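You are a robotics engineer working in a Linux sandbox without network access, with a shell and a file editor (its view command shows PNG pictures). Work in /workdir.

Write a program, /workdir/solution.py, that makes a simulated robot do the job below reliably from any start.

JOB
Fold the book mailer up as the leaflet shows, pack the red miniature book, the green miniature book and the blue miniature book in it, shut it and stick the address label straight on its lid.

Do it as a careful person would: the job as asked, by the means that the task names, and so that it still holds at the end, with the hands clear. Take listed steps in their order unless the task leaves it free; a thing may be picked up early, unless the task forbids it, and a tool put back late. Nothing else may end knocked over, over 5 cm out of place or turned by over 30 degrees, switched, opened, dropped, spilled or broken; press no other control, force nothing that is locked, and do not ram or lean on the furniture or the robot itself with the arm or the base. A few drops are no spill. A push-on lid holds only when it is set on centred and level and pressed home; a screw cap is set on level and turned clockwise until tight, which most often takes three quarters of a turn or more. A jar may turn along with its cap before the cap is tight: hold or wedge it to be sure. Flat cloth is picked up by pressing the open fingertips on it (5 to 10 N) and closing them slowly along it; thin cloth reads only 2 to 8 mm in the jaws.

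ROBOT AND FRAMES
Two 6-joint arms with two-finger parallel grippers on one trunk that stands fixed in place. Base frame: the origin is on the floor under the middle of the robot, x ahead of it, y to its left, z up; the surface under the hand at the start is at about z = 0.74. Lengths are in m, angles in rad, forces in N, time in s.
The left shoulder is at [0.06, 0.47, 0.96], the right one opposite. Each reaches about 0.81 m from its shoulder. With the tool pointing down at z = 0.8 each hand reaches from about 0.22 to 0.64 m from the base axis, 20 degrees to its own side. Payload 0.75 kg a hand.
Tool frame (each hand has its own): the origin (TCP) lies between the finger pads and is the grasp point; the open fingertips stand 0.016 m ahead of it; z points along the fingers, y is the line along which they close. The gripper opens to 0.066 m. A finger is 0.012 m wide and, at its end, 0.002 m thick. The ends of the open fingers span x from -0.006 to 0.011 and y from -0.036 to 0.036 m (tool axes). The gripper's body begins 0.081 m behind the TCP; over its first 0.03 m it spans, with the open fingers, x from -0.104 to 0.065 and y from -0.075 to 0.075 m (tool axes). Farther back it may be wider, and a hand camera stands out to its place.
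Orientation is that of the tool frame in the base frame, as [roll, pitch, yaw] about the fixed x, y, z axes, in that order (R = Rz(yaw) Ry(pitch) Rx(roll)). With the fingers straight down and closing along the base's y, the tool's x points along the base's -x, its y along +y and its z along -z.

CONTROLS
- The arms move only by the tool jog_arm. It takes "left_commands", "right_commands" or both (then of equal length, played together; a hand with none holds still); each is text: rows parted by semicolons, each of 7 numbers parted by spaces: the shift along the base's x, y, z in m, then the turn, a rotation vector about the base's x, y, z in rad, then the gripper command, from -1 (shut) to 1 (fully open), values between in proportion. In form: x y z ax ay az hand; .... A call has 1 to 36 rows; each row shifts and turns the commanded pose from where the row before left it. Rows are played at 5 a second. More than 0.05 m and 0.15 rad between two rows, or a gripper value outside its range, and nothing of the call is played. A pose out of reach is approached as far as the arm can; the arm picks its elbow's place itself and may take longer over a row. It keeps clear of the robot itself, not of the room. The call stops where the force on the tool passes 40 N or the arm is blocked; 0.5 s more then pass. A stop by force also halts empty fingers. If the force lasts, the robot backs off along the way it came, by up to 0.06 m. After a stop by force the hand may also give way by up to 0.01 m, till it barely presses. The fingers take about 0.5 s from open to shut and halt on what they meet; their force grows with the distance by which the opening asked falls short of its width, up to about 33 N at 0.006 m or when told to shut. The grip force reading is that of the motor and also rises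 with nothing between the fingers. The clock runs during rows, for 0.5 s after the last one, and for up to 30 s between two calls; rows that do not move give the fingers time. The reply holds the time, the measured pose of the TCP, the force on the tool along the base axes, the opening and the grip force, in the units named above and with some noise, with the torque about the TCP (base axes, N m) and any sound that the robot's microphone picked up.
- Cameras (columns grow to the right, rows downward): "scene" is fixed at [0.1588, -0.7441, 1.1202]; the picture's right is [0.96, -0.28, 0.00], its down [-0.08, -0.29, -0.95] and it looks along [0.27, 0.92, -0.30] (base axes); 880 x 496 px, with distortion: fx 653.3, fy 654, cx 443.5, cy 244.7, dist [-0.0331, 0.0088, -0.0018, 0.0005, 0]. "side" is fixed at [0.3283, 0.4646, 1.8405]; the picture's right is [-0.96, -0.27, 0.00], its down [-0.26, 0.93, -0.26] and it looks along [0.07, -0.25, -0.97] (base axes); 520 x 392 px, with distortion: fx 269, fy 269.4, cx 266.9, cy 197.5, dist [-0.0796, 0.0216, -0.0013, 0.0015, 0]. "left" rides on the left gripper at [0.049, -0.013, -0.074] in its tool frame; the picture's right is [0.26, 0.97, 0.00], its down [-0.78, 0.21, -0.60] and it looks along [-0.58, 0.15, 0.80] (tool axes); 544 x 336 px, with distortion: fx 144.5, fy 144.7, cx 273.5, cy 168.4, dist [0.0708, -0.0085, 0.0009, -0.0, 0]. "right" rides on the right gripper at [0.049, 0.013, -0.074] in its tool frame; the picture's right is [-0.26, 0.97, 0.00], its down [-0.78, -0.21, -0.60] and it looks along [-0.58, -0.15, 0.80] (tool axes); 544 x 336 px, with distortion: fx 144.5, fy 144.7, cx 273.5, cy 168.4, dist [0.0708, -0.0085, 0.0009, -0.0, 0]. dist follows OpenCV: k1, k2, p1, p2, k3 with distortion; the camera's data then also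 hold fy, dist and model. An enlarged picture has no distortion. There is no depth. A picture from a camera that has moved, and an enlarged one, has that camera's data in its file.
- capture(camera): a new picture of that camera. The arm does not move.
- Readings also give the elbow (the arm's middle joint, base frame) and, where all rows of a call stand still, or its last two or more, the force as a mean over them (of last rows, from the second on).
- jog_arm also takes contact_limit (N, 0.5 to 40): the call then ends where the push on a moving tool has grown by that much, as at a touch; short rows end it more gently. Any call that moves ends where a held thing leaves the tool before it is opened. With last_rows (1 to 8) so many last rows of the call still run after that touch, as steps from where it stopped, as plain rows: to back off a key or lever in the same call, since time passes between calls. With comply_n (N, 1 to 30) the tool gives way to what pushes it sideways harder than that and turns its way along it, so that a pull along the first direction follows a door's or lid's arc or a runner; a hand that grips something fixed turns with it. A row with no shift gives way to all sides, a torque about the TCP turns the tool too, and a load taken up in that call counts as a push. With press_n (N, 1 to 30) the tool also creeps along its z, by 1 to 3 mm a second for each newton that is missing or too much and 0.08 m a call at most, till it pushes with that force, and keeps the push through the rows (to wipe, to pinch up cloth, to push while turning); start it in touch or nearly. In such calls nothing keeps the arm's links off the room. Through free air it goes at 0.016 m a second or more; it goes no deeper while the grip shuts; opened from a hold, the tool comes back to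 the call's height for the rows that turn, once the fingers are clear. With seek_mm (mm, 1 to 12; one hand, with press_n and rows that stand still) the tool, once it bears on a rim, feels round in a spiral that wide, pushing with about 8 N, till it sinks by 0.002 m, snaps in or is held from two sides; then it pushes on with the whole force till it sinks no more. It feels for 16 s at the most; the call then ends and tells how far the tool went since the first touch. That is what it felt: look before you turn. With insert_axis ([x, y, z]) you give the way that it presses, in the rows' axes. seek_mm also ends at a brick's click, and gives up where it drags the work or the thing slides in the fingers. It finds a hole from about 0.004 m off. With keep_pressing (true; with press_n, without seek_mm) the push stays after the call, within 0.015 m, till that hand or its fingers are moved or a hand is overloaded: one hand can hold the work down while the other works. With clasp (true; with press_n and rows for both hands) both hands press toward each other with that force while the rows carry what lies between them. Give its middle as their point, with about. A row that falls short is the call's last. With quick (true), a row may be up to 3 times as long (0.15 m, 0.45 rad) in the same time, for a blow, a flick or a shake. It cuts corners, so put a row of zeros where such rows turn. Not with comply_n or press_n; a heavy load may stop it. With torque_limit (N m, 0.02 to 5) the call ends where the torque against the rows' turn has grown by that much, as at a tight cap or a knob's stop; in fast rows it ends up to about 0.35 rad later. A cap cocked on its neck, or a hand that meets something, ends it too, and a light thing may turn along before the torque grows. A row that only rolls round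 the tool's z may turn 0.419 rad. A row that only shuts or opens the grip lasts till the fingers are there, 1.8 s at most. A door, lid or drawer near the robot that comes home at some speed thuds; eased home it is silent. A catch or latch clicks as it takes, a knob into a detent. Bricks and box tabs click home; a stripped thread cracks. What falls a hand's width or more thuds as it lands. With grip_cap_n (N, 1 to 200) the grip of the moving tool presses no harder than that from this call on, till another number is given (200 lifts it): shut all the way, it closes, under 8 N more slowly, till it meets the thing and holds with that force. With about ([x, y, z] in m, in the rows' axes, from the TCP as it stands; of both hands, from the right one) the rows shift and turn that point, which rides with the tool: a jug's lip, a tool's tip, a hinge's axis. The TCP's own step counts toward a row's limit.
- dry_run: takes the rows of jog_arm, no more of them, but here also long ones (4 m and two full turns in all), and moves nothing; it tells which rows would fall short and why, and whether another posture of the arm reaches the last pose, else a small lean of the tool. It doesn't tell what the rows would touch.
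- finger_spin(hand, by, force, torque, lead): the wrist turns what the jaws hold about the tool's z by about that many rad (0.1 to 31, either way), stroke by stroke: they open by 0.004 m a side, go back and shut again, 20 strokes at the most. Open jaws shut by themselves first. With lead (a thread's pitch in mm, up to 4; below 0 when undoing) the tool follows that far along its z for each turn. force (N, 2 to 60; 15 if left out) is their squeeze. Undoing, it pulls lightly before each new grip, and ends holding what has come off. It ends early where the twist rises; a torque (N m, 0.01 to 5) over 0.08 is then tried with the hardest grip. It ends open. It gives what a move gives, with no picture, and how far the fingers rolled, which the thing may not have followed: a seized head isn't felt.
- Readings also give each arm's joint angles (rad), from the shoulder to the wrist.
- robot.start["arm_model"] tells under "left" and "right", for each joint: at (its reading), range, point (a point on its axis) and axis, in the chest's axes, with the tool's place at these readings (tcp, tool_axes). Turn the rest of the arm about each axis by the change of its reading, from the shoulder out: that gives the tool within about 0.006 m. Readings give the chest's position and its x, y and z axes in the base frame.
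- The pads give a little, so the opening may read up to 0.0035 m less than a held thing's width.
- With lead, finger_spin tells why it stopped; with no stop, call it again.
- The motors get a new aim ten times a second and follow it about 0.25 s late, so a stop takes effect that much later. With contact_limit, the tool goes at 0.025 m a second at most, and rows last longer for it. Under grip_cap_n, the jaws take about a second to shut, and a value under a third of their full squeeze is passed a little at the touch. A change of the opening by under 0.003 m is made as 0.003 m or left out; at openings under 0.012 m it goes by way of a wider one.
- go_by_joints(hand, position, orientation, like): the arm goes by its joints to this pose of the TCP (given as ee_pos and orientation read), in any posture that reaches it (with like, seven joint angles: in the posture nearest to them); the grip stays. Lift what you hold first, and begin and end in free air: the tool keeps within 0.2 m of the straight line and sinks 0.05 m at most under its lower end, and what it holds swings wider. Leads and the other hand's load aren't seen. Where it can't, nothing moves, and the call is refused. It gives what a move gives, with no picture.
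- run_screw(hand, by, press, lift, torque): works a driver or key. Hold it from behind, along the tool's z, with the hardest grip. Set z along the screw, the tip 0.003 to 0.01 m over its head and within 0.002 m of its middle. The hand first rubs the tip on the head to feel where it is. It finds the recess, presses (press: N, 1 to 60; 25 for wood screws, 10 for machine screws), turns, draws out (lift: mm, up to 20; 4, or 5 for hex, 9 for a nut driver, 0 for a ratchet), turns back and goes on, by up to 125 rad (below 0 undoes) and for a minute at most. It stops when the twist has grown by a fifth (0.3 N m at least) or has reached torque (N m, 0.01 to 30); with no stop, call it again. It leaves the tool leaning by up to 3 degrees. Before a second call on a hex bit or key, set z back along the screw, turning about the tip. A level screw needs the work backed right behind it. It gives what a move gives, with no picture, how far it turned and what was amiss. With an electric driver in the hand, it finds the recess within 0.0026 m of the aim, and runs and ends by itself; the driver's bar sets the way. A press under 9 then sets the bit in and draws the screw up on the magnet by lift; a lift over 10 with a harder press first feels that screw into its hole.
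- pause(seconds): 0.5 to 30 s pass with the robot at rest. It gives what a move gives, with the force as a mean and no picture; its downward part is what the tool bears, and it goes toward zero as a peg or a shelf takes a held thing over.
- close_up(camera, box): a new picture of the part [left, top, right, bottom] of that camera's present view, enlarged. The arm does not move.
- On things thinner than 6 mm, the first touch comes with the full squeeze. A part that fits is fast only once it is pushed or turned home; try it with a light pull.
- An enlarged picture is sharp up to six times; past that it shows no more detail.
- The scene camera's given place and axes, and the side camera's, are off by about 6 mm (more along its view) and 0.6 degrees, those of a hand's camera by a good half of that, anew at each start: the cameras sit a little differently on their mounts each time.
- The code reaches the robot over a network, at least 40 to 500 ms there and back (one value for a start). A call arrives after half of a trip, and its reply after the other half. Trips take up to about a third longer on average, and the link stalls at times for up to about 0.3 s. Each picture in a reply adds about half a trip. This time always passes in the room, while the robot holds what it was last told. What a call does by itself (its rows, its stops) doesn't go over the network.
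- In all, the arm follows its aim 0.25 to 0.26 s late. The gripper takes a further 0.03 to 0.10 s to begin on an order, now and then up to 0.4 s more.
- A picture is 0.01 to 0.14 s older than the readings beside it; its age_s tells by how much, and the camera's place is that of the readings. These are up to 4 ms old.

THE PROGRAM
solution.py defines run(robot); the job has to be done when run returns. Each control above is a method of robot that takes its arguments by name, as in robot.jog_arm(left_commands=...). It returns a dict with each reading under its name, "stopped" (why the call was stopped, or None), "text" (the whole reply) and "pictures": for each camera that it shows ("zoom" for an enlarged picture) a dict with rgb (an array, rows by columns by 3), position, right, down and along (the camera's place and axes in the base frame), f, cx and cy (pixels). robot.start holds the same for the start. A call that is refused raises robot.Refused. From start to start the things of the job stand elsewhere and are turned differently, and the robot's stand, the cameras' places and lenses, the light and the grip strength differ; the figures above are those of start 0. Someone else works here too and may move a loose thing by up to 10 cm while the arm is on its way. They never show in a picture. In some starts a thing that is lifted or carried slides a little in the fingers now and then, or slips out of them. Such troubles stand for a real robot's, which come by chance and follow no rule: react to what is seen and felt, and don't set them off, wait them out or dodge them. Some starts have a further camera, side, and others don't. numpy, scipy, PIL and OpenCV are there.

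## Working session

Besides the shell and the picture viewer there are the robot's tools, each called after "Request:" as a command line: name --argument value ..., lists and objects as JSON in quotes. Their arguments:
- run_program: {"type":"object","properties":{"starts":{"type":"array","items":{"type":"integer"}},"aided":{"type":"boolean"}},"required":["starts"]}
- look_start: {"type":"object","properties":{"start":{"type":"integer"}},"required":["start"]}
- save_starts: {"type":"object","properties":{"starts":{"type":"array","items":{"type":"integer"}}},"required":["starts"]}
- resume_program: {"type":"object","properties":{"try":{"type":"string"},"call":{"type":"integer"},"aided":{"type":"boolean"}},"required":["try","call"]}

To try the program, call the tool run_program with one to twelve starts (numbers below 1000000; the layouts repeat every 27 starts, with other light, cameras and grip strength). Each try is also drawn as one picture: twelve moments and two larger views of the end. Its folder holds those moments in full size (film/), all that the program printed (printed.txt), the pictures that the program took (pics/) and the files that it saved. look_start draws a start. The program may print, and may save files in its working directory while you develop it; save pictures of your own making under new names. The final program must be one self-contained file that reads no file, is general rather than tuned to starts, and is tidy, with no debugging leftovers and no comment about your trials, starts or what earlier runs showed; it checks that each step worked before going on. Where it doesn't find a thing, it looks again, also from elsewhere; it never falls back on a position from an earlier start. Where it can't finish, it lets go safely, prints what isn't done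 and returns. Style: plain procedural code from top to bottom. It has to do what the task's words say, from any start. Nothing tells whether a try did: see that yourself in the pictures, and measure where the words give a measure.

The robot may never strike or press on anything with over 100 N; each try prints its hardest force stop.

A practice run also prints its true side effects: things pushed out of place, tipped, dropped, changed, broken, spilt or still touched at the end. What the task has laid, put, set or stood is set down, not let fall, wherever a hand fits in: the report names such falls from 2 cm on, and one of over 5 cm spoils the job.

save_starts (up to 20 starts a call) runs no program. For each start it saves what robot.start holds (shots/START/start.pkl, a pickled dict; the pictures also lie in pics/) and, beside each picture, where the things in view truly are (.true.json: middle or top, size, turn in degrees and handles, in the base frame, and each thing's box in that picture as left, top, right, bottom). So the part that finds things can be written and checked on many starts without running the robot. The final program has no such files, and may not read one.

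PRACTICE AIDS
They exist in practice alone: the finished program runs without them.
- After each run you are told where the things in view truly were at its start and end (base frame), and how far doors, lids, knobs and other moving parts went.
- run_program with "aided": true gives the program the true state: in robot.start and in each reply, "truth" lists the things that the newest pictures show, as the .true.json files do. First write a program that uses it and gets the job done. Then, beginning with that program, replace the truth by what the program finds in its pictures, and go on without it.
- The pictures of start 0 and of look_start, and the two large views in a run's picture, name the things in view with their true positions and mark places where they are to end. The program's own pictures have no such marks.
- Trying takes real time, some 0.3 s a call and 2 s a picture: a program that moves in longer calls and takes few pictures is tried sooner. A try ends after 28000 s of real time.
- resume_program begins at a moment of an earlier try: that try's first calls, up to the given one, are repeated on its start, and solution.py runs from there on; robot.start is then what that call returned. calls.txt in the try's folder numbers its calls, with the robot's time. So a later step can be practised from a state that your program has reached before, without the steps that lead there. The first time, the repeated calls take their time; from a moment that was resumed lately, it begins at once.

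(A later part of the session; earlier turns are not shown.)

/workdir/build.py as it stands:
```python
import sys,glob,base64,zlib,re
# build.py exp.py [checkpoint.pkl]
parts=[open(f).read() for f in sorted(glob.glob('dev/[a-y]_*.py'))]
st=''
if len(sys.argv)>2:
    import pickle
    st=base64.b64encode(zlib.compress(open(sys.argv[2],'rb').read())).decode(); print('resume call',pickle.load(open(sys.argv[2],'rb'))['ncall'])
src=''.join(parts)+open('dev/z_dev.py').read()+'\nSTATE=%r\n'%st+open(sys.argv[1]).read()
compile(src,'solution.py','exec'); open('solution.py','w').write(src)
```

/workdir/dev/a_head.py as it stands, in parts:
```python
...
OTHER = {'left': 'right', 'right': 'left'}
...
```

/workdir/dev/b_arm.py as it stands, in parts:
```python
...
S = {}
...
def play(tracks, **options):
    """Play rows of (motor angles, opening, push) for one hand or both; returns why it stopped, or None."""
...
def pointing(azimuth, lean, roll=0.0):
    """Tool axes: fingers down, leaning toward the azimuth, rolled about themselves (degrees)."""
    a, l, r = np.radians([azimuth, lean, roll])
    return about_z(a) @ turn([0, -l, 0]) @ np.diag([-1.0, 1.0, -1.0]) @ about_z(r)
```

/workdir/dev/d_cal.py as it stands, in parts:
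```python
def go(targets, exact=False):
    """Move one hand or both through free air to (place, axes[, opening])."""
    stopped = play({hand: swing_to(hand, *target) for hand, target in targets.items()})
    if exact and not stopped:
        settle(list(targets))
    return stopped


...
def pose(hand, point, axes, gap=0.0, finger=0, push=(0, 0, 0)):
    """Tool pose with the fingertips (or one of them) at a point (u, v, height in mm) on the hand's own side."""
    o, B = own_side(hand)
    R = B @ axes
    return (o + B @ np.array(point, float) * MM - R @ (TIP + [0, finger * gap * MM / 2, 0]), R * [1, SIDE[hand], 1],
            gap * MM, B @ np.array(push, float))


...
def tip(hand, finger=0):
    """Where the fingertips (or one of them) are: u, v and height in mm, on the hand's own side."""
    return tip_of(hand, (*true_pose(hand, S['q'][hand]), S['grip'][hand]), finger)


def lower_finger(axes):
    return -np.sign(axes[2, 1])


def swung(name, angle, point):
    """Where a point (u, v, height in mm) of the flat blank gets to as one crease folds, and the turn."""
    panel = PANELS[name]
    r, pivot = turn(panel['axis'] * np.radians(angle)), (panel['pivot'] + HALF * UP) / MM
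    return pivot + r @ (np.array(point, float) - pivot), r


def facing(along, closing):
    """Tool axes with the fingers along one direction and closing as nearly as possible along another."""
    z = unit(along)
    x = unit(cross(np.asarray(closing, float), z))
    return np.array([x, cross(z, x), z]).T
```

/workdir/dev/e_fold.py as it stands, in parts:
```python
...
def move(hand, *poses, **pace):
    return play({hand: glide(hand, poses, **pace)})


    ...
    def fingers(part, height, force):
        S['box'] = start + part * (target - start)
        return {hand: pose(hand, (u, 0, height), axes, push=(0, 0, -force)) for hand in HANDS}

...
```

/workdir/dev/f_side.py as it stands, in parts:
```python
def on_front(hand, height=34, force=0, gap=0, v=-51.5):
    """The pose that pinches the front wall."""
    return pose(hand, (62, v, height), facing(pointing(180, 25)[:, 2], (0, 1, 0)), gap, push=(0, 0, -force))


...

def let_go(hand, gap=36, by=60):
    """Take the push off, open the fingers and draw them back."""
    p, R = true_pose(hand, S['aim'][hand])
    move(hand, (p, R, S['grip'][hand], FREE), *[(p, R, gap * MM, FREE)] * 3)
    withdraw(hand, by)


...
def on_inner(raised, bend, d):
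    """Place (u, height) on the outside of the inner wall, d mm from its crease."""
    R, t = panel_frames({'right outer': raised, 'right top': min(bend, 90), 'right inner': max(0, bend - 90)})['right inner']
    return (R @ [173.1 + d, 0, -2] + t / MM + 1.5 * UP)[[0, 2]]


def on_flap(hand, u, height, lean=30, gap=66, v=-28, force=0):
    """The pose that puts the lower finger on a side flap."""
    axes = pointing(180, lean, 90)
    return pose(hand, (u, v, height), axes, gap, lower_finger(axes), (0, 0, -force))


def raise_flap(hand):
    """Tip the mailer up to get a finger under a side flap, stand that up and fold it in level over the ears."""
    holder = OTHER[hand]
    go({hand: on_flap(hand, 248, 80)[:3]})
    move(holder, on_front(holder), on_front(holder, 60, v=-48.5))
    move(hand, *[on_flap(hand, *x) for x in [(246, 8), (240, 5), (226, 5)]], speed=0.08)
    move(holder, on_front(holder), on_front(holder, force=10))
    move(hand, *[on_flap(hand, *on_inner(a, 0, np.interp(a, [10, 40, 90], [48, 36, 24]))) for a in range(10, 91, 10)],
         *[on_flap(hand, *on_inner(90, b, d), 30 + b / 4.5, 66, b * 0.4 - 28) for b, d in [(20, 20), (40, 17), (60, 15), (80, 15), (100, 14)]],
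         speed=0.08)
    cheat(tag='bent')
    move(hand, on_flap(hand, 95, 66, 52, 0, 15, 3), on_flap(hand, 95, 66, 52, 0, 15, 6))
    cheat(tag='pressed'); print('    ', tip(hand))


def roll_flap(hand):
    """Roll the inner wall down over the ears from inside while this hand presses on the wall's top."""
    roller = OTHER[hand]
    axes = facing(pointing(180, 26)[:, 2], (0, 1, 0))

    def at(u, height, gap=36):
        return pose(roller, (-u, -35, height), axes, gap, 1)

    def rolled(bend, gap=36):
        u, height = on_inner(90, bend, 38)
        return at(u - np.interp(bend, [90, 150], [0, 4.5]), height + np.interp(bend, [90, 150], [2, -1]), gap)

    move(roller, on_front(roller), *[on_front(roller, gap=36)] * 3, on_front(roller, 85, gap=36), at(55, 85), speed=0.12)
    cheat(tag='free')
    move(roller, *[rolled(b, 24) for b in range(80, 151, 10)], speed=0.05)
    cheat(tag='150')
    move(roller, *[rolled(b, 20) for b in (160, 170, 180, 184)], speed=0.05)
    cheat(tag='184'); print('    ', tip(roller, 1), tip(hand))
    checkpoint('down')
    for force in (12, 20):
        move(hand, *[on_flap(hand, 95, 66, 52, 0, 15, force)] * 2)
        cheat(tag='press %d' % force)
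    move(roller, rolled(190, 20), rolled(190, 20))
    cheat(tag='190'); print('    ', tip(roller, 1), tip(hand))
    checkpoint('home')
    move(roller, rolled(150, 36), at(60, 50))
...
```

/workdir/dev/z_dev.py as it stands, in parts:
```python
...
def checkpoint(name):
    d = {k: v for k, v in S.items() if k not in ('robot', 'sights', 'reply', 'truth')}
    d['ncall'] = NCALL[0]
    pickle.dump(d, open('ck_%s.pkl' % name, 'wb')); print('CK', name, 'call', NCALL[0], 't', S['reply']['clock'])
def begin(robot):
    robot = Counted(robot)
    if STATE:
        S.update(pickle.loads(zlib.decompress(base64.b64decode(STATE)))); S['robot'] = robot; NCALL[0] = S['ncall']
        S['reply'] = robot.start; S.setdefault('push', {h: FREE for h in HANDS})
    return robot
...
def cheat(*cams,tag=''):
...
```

Request:
resume_program --try "runs/050_start15" --call 183 --aided true

```text
start 15: the program ran to its end; ended at 359 s after 18 calls; force stops 0; side effects: parcel left side is still touched; parcel left inner is still touched; picture: runs/051_start15/film.png
truly, at the start (base frame, m): book mailer middle [0.338, 0.037, 0.741], turned -91.0 degrees; miniature book middle [0.586, 0.341, 0.76], turned 4.0 degrees; book mailer inside top [0.342, 0.036, 0.743], turned -91.0 degrees; miniature book middle [0.572, 0.448, 0.76], turned 7.0 degrees; miniature book middle [0.559, 0.555, 0.76], turned 10.0 degrees; address label middle [0.358, -0.263, 0.815], turned -94.0 degrees; book mailer back wall middle [0.422, 0.036, 0.741], turned to -0.0 degrees (shut 90.0, open 0.0); book mailer right outer wall middle [0.337, -0.098, 0.741], turned to -0.0 degrees (shut 90.0, open 0.0); book mailer front wall middle [0.256, 0.037, 0.741], turned to 0.0 degrees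 (shut 90.0, open 0.0); book mailer right back ear middle [0.419, -0.087, 0.741], turned to 0.0 degrees (shut 90.0, open 0.0); book mailer right front ear middle [0.256, -0.085, 0.741], turned to -0.0 degrees (shut 90.0, open 0.0); book mailer right wall top middle [0.337, -0.133, 0.741], turned to -0.0 degrees (shut 90.0, open 0.0); book mailer lid middle [0.503, 0.035, 0.741], turned to -0.0 degrees (shut 90.0, open 0.0); book mailer right inner wall middle [0.336, -0.167, 0.741], turned to -0.0 degrees (shut 90.0, open 0.0); book mailer right lid wing middle [0.502, -0.08, 0.741], turned to 0.0 degrees (shut 90.0, open 0.0); book mailer left outer wall middle [0.34, 0.172, 0.741], turned to -0.0 degrees (shut 90.0, open 0.0)
truly, at the end (base frame, m): book mailer middle [0.42, 0.036, 0.744], turned -96.0 degrees; miniature book middle [0.586, 0.341, 0.76], turned 4.0 degrees; book mailer inside top [0.424, 0.036, 0.745], turned -96.0 degrees; miniature book middle [0.572, 0.448, 0.76], turned 7.0 degrees; miniature book middle [0.559, 0.555, 0.76], turned 10.0 degrees; address label middle [0.355, -0.268, 0.815], turned -94.0 degrees; book mailer left inner wall middle [0.431, 0.133, 0.775], turned to 97.8 degrees (shut 90.0, open 0.0); book mailer left outer wall middle [0.431, 0.14, 0.773], turned to 89.7 degrees (shut 90.0, open 0.0); book mailer left wall top middle [0.431, 0.137, 0.805], turned to 82.6 degrees (shut 90.0, open 0.0); book mailer left back ear middle [0.46, 0.133, 0.772], turned to 89.5 degrees (shut 90.0, open 0.0); book mailer front wall middle [0.37, 0.042, 0.775], turned to 91.2 degrees (shut 90.0, open 0.0); book mailer left lid wing middle [0.483, 0.148, 0.854], turned to 0.8 degrees (shut 90.0, open 0.0); book mailer right front ear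 middle [0.352, -0.078, 0.777], turned to -13.3 degrees (shut 90.0, open 0.0); book mailer back wall middle [0.472, 0.031, 0.776], turned to 90.3 degrees (shut 90.0, open 0.0); book mailer lid middle [0.471, 0.033, 0.857], turned to 0.1 degrees (shut 90.0, open 0.0); book mailer right lid wing middle [0.466, -0.081, 0.86], turned to -17.6 degrees (shut 90.0, open 0.0)
truly, parts that move: book mailer back wall turns from 90 (shut) to 0 (open) degrees: -0 at the start, -0 to 90.4 on the way, 90.3 at the end; book mailer right outer wall turns from 90 (shut) to 0 (open) degrees: -0 at the start, -0.1 to 0.2 on the way, -0.1 at the end; book mailer front wall turns from 90 (shut) to 0 (open) degrees: 0 at the start, 0 to 91.2 on the way, 91.2 at the end; book mailer right back ear turns from 90 (shut) to 0 (open) degrees: 0 at the start, -7.4 to 0 on the way, -7.4 at the end; book mailer right front ear turns from 90 (shut) to 0 (open) degrees: -0 at the start, -13.3 to -0 on the way, -13.3 at the end; book mailer right wall top turns from 90 (shut) to 0 (open) degrees: -0 at the start, -0 to 0.1 on the way, 0.1 at the end; book mailer lid turns from 90 (shut) to 0 (open) degrees: -0 at the start, -0 to 0.1 on the way, 0.1 at the end; book mailer right inner wall turns from 90 (shut) to 0 (open) degrees: -0 at the start, -0 to -0 on the way, -0 at the end
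   misfit 4.536085041144999
  held B=90 F=90 LBE=90 LFE=90 LI=99 LO=90 LT=81 L=3 RBE=-7 RFE=-13 RO=4 RW=-18 | [420.7  36.9 -96. ]
   misfit 4.491261658888912
  out B=90 F=87 LBE=90 LFE=89 LI=99 LO=90 LT=82 RBE=-7 RFE=-13 RW=-18 | [416.3  36.6 -97.8]
[ 29.7 -45.9  56.1] [-1.5 -2.  -6.2]
   misfit 4.46370458940093
  out2 B=90 F=85 LBE=90 LFE=89 LI=99 LO=90 LT=82 RBE=-7 RFE=-13 RW=-18 | [ 408.7   35.1 -101.3]
[ 29.6 -49.1  56.4] [-8.  -0.6 -4.3]
   misfit 5.665309247165906
  off B=91 F=88 LBE=90 LFE=89 LI=98 LO=90 LT=82 RBE=-7 RFE=-13 RW=-18 | [ 409.5   35.7 -101.1]
   misfit 4.399387034996094
  in B=90 F=91 LBE=90 LFE=90 LI=98 LO=90 LT=83 RBE=-7 RFE=-13 RW=-18 | [419.2  37.  -96. ]
[ 28.2 -59.   55.7] [-4.2  4.5 -3. ]
   misfit 5.75946741893496
  off B=90 F=91 LBE=90 LFE=90 LI=98 LO=90 LT=83 RBE=-7 RFE=-13 RW=-18 | [419.8  37.3 -95.9]
```

```bash
cd /workdir
python3 - <<'E'
s=open('dev/f_side.py').read()
a=s.index('def on_flap')
s=s[:a]+'''def raise_flap(hand):
    """Tip the mailer up to get a finger under a side flap, stand that up and break its upper crease."""
    holder, outer = OTHER[hand], lower_finger(pointing(180, 30, 90))

    def at(u, height, lean=30):
        return pose(hand, (u, -28, height), pointing(180, lean, 90), 66, outer)

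    go({hand: at(248, 90)[:3]})
    move(holder, on_front(holder), on_front(holder, 60, v=-48.5), speed=0.06)
    move(hand, at(246, 10), at(240, 5), at(226, 5), speed=0.08)
    move(holder, on_front(holder), on_front(holder, force=10), speed=0.06)
    move(hand, *[at(*on_inner(a, 0, np.interp(a, [10, 40], [48, 36]))) for a in range(10, 91, 10)],
         *[at(*on_inner(90, b, 36), 30 + b / 5) for b in (20, 40, 60, 75)], speed=0.08)
    move(hand, at(*on_inner(90, 40, 40), 33), at(140, 112), at(175, 125), speed=0.1)


def astride(hand, height, gap, force=0):
    """The pose that takes a side wall between the fingers."""
    return pose(hand, (100, -22, height), pointing(180, 0.5, -90), gap, push=(0, 0, -force))


def roll_flap(hand):
    """Roll the inner wall down over the ears with one finger while the other backs the outer wall."""
    inner = -lower_finger(pointing(180, 10, -90))

    def at(u, height, lean, gap):
        return pose(hand, (u, -22, height), pointing(180, lean, -90 + np.interp(u, [70, 190], [0, 15]) * (height > 70)), gap, inner)

    def rolled(bend, d):
        lean = np.interp(bend, [60, 120, 150, 180], [20, 18, 10, 1])
        u, height = on_inner(90, bend, d)
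        return at(u, height, lean, max(13, (np.interp(bend, [80, 120], [116, 105]) - u) / np.cos(np.radians(lean))))

    go({hand: at(185, 140, 8, 10)[:3]})
    move(hand, at(185, 88, 8, 10), at(140, 88, 10, 20), rolled(35, 20), speed=0.08)
    move(hand, *[rolled(*x) for x in [(60, 16), (85, 15), (108, 15), (120, 18), (135, 22), (150, 26), (160, 29), (170, 32)]], speed=0.03)
    cheat(tag='170')
    limit_grip(hand, 8)
    move(hand, *[astride(hand, 32, 0)] * 5)
    cheat(tag='pinched'); print('    ', S['reply'][hand + '_finger_gap'], S['reply'][hand + '_finger_force'], tip(hand))


def seat_tab(hand):
    """Stroke down the lightly pinched side wall, which draws its inner wall down until the tab clicks."""
    move(hand, astride(hand, 32, 0, 6), astride(hand, 12, 0, 6), speed=0.02)
    cheat(tag='dragged'); print('    ', tip(hand))


def steady_back(hand):
    """Pinch the back wall upright, reaching in over its ear."""
    def at(u, v, height, lean, gap):
        return pose(hand, (u, v, height), facing(pointing(180, lean)[:, 2], (0, -1, 0)), gap)

    v = swung('back', S['folds']['back'], (0, 110, 0))[0][1] + 3
    way_in = [at(154, v, 76, 38, 56), at(112, v, 62, 47, 56), at(86, v, 38, 58, 56)]
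    go({hand: pose(hand, (170, 0, 120), pointing(180, 30, 0), 56)[:3]})
    go({hand: way_in[0][:3]}, True)
    move(hand, *way_in[1:], speed=0.08)
    move(hand, *[at(86, np.interp(gap, [8, 50], [51.5, v]), 38, 58, gap) for gap in (35, 20, 8, 0, 0, 0)])
    return [at(86, 51.5, 38, 58, 56)] * 3 + way_in[1::-1]
'''
s=s.replace('def let_go','''def limit_grip(hand, force):
    play({hand: [(S['aim'][hand], S['grip'][hand], S['push'][hand])]}, grip_cap_n=force)


def let_go''').replace('(62, v, height)','(55, v, height)')
open('dev/f_side.py','w').write(s)
E
cat > exp/e21.py <<'E'
def run(robot):
    robot=begin(robot)
    raise_flap('left'); cheat(tag='raised'); checkpoint('raised')
    roll_flap('left'); checkpoint('rolled')
    let_go('right'); out=steady_back('right'); cheat(tag='back')
    seat_tab('left'); checkpoint('seated')
    move('right',*out,speed=.08); limit_grip('left',200); let_go('left',36,80); cheat(tag='free'); checkpoint('left')
E
sed -i 's/(55, v, height)/(62, v, height)/' dev/f_side.py
python3 build.py exp/e21.py runs/047_start15/ck_ears.pkl && python3 mock.py -q
```

```text
resume call 134
time 56.39999999999998
```

```bash
cd /workdir && ls dev exp runs | head -150 && wc -l dev/*.py
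```

```text
dev:
a_head.py
b_arm.py
base0.py
c_see.py
d_cal.py
e_fold.py
f_side.py
model.py
z_dev.py

exp:
e1.py
e10.py
e11.py
e12.py
e13.py
e14.py
e15.py
e16.py
e17.py
e18.py
e19.py
e2.py
e20.py
e21.py
e22.py
e23.py
e3.py
e4.py
e5.py
e6.py
e7.py
e8.py
e9.py

runs:
003_start0
004_start0
005_start0
006_start15
006_start4
007_start15
008_start15
009_start15
010_start15
011_start15
012_start15
013_start15
014_start15
015_start15
016_start15
017_start15
018_start15
019_start15
020_start15
021_start15
022_start15
023_start15
024_start15
025_start15
026_start15
027_start15
028_start15
029_start15
030_start15
031_start15
032_start15
033_start15
034_start15
035_start15
036_start15
037_start15
038_start15
039_start15
040_start15
041_start15
042_start15
043_start15
044_start15
045_start15
046_start15
047_start15
048_start15
049_start15
050_start15
051_start15
   41 dev/a_head.py
  252 dev/b_arm.py
   24 dev/base0.py
  255 dev/c_see.py
   78 dev/d_cal.py
  178 dev/e_fold.py
  126 dev/f_side.py
   50 dev/model.py
   94 dev/z_dev.py
 1098 total
```

```bash
cd /workdir && cat dev/a_head.py dev/b_arm.py
```

```text
import re

import numpy as np
import cv2
from scipy.ndimage import map_coordinates
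from scipy.optimize import least_squares
from scipy.spatial.transform import Rotation

MM = 0.001
TABLE = 0.74
HANDS = ('left', 'right')
SIDE = {'left': -1, 'right': 1}
OTHER = {'left': 'right', 'right': 'left'}
UP = np.array([0.0, 0.0, 1.0])


class Trouble(Exception):
    """A step that could not be completed."""


def turn(vector):
    """Rotation matrix of a rotation vector."""
    return cv2.Rodrigues(np.array(vector, float))[0]


def turn_of(matrix):
    return Rotation.from_matrix(matrix).as_rotvec()


def about_z(angle):
    return turn([0, 0, angle])


def unit(v):
    v = np.asarray(v, float)
    return v / np.linalg.norm(v, axis=-1, keepdims=True)


def cross(a, b):
    return a[..., [1, 2, 0]] * b[..., [2, 0, 1]] - a[..., [2, 0, 1]] * b[..., [1, 2, 0]]


# ---------------------------------------------------------------- arms

JOINTS = [0, 1, 3, 4, 5, 6]
TIP = np.array([0.0035, 0.0, 0.017])
OPEN = 0.066
FRICTION = np.radians([0.22, 0.75, 0.5, 0.2, 0.25, 0.2])
SAG = np.radians([0.0, 0.125, 0.06, 0.2, 0.2, 0.0])
STIFFNESS = np.array([72.0, 235.0, 275.0, 45.0, 108.0, 10.0])
PIVOT = np.array([0.35, 0.0, TABLE])
FREE = np.zeros(3)
S = {}


def chain(hand, q):
    """Tool pose, joint points and joint axes that the motors' angles q stand for."""
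    m = S['model'][hand]
    R, t, points, axes = np.eye(3), np.zeros(3), [], []
    for a, p, dq in zip(m['axis'], m['point'], q - m['at']):
        axes.append(R @ a)
        points.append(R @ p + t)
        r = turn(a * dq)
        t, R = t + R @ (p - r @ p), R @ r
    return R @ m['tcp'] + t, R @ m['tool'], np.array(points), np.array(axes)


def solve(hand, p, R, q):
    """Motor angles near q for a read pose; None where it is out of reach."""
    q = q.copy()
    for _ in range(60):
        P, Q, points, axes = chain(hand, q)
        e = np.r_[p - P, 0.2 * turn_of(R @ Q.T)]
        if np.abs(e).max() < 2e-6:
            return q
        J = np.c_[cross(axes, P - points), 0.2 * axes].T
        dq = np.linalg.solve(J.T @ J + 1e-7 * np.eye(6), J.T @ e)
        q += dq * min(1.0, 0.3 / np.abs(dq).max())
    return None


def true_pose(hand, q, cal=None):
    """Tool pose at the motor angles q, corrected by the calibration."""
    cal = S['cal'][hand] if cal is None else cal
    p, R = chain(hand, q + cal[:6])[:2]
    B = turn(cal[9:12])
    return B @ (p - PIVOT) + PIVOT + cal[6:9], B @ R


def true_solve(hand, p, R, q):
    cal = S['cal'][hand]
    B = turn(cal[9:12])
    q = solve(hand, B.T @ (p - PIVOT - cal[6:9]) + PIVOT, B.T @ R, q + cal[:6])
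    if q is None:
        return None
    q -= cal[:6]
    low, high = S['model'][hand]['range'].T
    return q if np.all((q > low + 0.03) & (q < high - 0.03)) else None


def weight_torque(hand, q):
    p, R, points, axes = chain(hand, q)
    masses = [(0.8, (points[1] + points[2]) / 2, 1), (0.85, points[3], 2), (0.25, points[4], 3),
              (0.7, p - 0.11 * R[:, 2] - 0.015 * R[:, 0], 5)]
    torque = np.zeros(6)
    for mass, centre, last in masses:
        torque[:last + 1] += (cross(centre - points, -9.8 * mass * UP) * axes).sum(1)[:last + 1]
    return torque


def take_readings(reply):
    S['reply'] = reply
    for hand in HANDS:
        p = np.array(reply[hand + '_ee_pos'])
        R = Rotation.from_euler('xyz', reply[hand + '_orientation']).as_matrix()
        q = np.array(reply[hand + '_joint angles'])[JOINTS]
        fine = solve(hand, p, R, q)
        S['q'][hand] = fine if fine is not None and np.abs(fine - q).max() < 0.01 else q
        S['read'][hand] = (p, R)


def start_arms(robot):
    start = robot.start
    S.update(robot=robot, model={}, q={}, read={}, aim={}, command={}, way={}, trim={}, cal={}, grip={}, push={})
    for hand in HANDS:
        m = start['arm_model'][hand]
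        U, _, V = np.linalg.svd(np.array(m['tool_axes']).T)
        chest = np.array(start['chest position']).round(3)
        S['model'][hand] = dict(axis=unit(np.array(m['axis'])[JOINTS]), point=np.array(m['point'])[JOINTS] + chest,
                                at=np.array(m['at'])[JOINTS], range=np.array(m['range'])[JOINTS],
                                tcp=np.array(m['tcp']) + chest, tool=U @ V)
        S['cal'][hand] = np.zeros(18)
        S['way'][hand] = np.zeros(6)
        S['trim'][hand] = np.zeros((2, 6))
        S['grip'][hand] = OPEN
        S['push'][hand] = FREE
    take_readings(start)


def jump(hand, q):
    """Go to the motor angles q by the joints, through free air."""
    p, R = chain(hand, q)[:2]
    like = np.zeros(7)
    like[JOINTS] = q
    take_readings(S['robot'].go_by_joints(hand=hand, position=p.tolist(), like=like.tolist(),
                                          orientation=Rotation.from_matrix(R).as_euler('xyz').tolist()))
    S['command'][hand], S['aim'][hand] = (p, R), q.copy()
    S['way'][hand] = np.zeros(6)


def levers(hand, q):
    """Joint torques for each newton that the fingertips push with, along the base's axes."""
    p, R, points, axes = chain(hand, q)
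    return cross(axes, p + R @ TIP - points)


def lead(hand, q, way, push):
    """How far the command has to lead the angles q against weight and friction, and to push."""
    trim = S['trim'][hand]
    return (-SAG * weight_torque(hand, q) + way * FRICTION + (trim[1] * (1 + way) + trim[0] * (1 - way)) / 2
            + levers(hand, q) @ push / STIFFNESS)


def felt(hand):
    """The push of the fingertips, reckoned from how far the joints lag behind their command."""
    q = S['q'][hand]
    command = solve(hand, *S['command'][hand], q)
    torque = (command - q - lead(hand, q, S['way'][hand], np.zeros(3))) * STIFFNESS
    noise = STIFFNESS * FRICTION
    return np.linalg.lstsq(levers(hand, q) / noise[:, None], torque / noise, rcond=None)[0]


def row_text(hand, q, gap, push):
    """One row of a jog, from where the command stands to the motor angles q."""
    S['way'][hand] = np.clip(S['way'][hand] + (q - S['aim'][hand]) / np.radians(0.08), -1, 1)
    p, R = chain(hand, q + lead(hand, q, S['way'][hand], push))[:2]
    p0, R0 = S['command'][hand]
    shift, spin = p - p0, turn_of(R @ R0.T)
    part = 1 / max(1.0, np.linalg.norm(shift) / 0.049, np.linalg.norm(spin) / 0.149)
    shift, spin = (shift * part).round(6), (spin * part).round(6)
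    S['command'][hand], S['aim'][hand] = (p0 + shift, turn(spin) @ R0), q
    S['grip'][hand], S['push'][hand] = gap, push
    return ' '.join('%.6f' % x for x in [*shift, *spin, 2 * gap / OPEN - 1])


def play(tracks, **options):
    """Play rows of (motor angles, opening, push) for one hand or both; returns why it stopped, or None."""
    count, first = max(len(rows) for rows in tracks.values()), 0
    while first < count:
        part = range(first, min(count, first + 36))
        reply = S['robot'].jog_arm(**{hand + '_commands': ';'.join(row_text(hand, *rows[min(k, len(rows) - 1)]) for k in part)
                                      for hand, rows in tracks.items()}, **options)
        take_readings(reply)
        short = [hand for hand in tracks if hand + ' hand out of reach' in reply['text']]
        why = reply['stopped'] or (short and 'the %s hand falls short' % short[0]) or None
        for hand in (tracks if reply['stopped'] else short):
            jump_state(hand)
        if why and 'left the tool' in why and not options:
            first += int(re.search(r'row (\d+)', why).group(1))
            first -= first == count and len(part) > 1
        elif why:
            print('stopped:', why)
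            return why
        else:
            first += 36
    return None


def jump_state(hand):
    S['command'][hand], S['aim'][hand] = S['read'][hand], S['q'][hand].copy()
    S['way'][hand], S['push'][hand] = np.zeros(6), FREE


def settle(hands, within=0.7 * MM, tries=3):
    """In free air: correct the commands until the hands stand where they were sent."""
    for attempt in range(tries + 1):
        late = {}
        for hand in hands:
            aim, q = S['aim'][hand], S['q'][hand]
            miss = aim - q
            for j in np.flatnonzero(np.abs(S['way'][hand]) > 0.99):
                S['trim'][hand][int(S['way'][hand][j] > 0), j] += np.clip(0.7 * miss[j], -0.006, 0.006)
            if np.linalg.norm(chain(hand, aim)[0] - chain(hand, q)[0]) > within and attempt < tries:
                S['way'][hand] = np.where(np.abs(miss) > np.radians(0.06), np.sign(miss), S['way'][hand])
                late[hand] = [(aim, S['grip'][hand], FREE)] * 2
        if not late or play(late):
            return


def glide(hand, poses, speed=0.04, spin=0.5):
    """Rows that lead in straight lines through true tool poses (place, axes, opening, push), at speed m/s."""
    q = S['aim'][hand]
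    p0, R0 = true_pose(hand, q)
    gap0, push0 = S['grip'][hand], S['push'][hand]
    rows = []
    for p, R, gap, push in poses:
        swing = turn_of(R @ R0.T)
        n = max(1, int(np.ceil(5 * max(np.linalg.norm(p - p0) / speed, np.linalg.norm(swing) / spin,
                                       np.linalg.norm(push - push0) / 30) - 0.01)))
        for f in np.arange(1, n + 1) / n:
            q = true_solve(hand, p0 + f * (p - p0), turn(f * swing) @ R0, q)
            if q is None:
                raise Trouble('the %s hand cannot reach %s' % (hand, np.round(p, 3)))
            rows.append((q, gap0 + f * (gap - gap0), push0 + f * (push - push0)))
        p0, R0, gap0, push0 = p, R, gap, push
    return rows


def posture(hand, p, R):
    """Motor angles for a true tool pose, with the wrist bent downward."""
    shoulder = S['model'][hand]['point'][1]
    wrist = p - 0.2 * R[:, 2] - shoulder
    best = None
    for roll in (0.0, 1.3, -1.3):
        for twist in (0.0, 2.0, -2.0):
            seed = np.array([np.arctan2(wrist[1], wrist[0]) * SIDE[hand], 0.3, 1.4, roll, 1.0, twist])
            q = true_solve(hand, p, R, seed)
            if q is not None and q[4] > 0 and (best is None or abs(q[3]) < abs(best[3]) - 0.01):
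                best = q
        if best is not None:
            return best
    raise Trouble('the %s hand cannot reach %s' % (hand, np.round(p, 3)))


def swing_to(hand, p, R, gap=None, push=None):
    """Rows through free air: the tool goes straight while the wrist's joints turn evenly."""
    q0, q1 = S['aim'][hand], posture(hand, p, R)
    gap = S['grip'][hand] if gap is None else gap
    p0 = true_pose(hand, q0)[0]
    fine = []
    for f in np.linspace(0, 1, 25):
        q = q0 + f * (q1 - q0)
        for _ in range(3):
            P, _, points, axes = chain(hand, q)
            J = cross(axes, P - points)[:3].T
            e = p0 + f * (p - p0) - true_pose(hand, q)[0]
            q[:3] += np.linalg.solve(J.T @ J + 1e-4 * np.eye(3), J.T @ e)
        fine.append(q)
    fine = np.array(fine)
    poses = [chain(hand, q)[:2] for q in fine]
    cost = [max(np.linalg.norm(b[0] - a[0]) / 0.03, np.linalg.norm(turn_of(b[1] @ a[1].T)) / 0.125, np.abs(dq).max() / 0.2)
            for a, b, dq in zip(poses, poses[1:], np.diff(fine, axis=0))]
    run = np.r_[0, np.cumsum(cost)] + np.arange(25) * 1e-6
    n = int(np.ceil(run[-1]))
    marks = np.r_[np.arange(1, n) / n, 1 - 0.4 / n, 1 - 0.1 / n, 1] * run[-1]
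    return [(np.array([np.interp(m, run, fine[:, j]) for j in range(6)]), gap, FREE) for m in marks]


def pointing(azimuth, lean, roll=0.0):
    """Tool axes: fingers down, leaning toward the azimuth, rolled about themselves (degrees)."""
    a, l, r = np.radians([azimuth, lean, roll])
    return about_z(a) @ turn([0, -l, 0]) @ np.diag([-1.0, 1.0, -1.0]) @ about_z(r)
```

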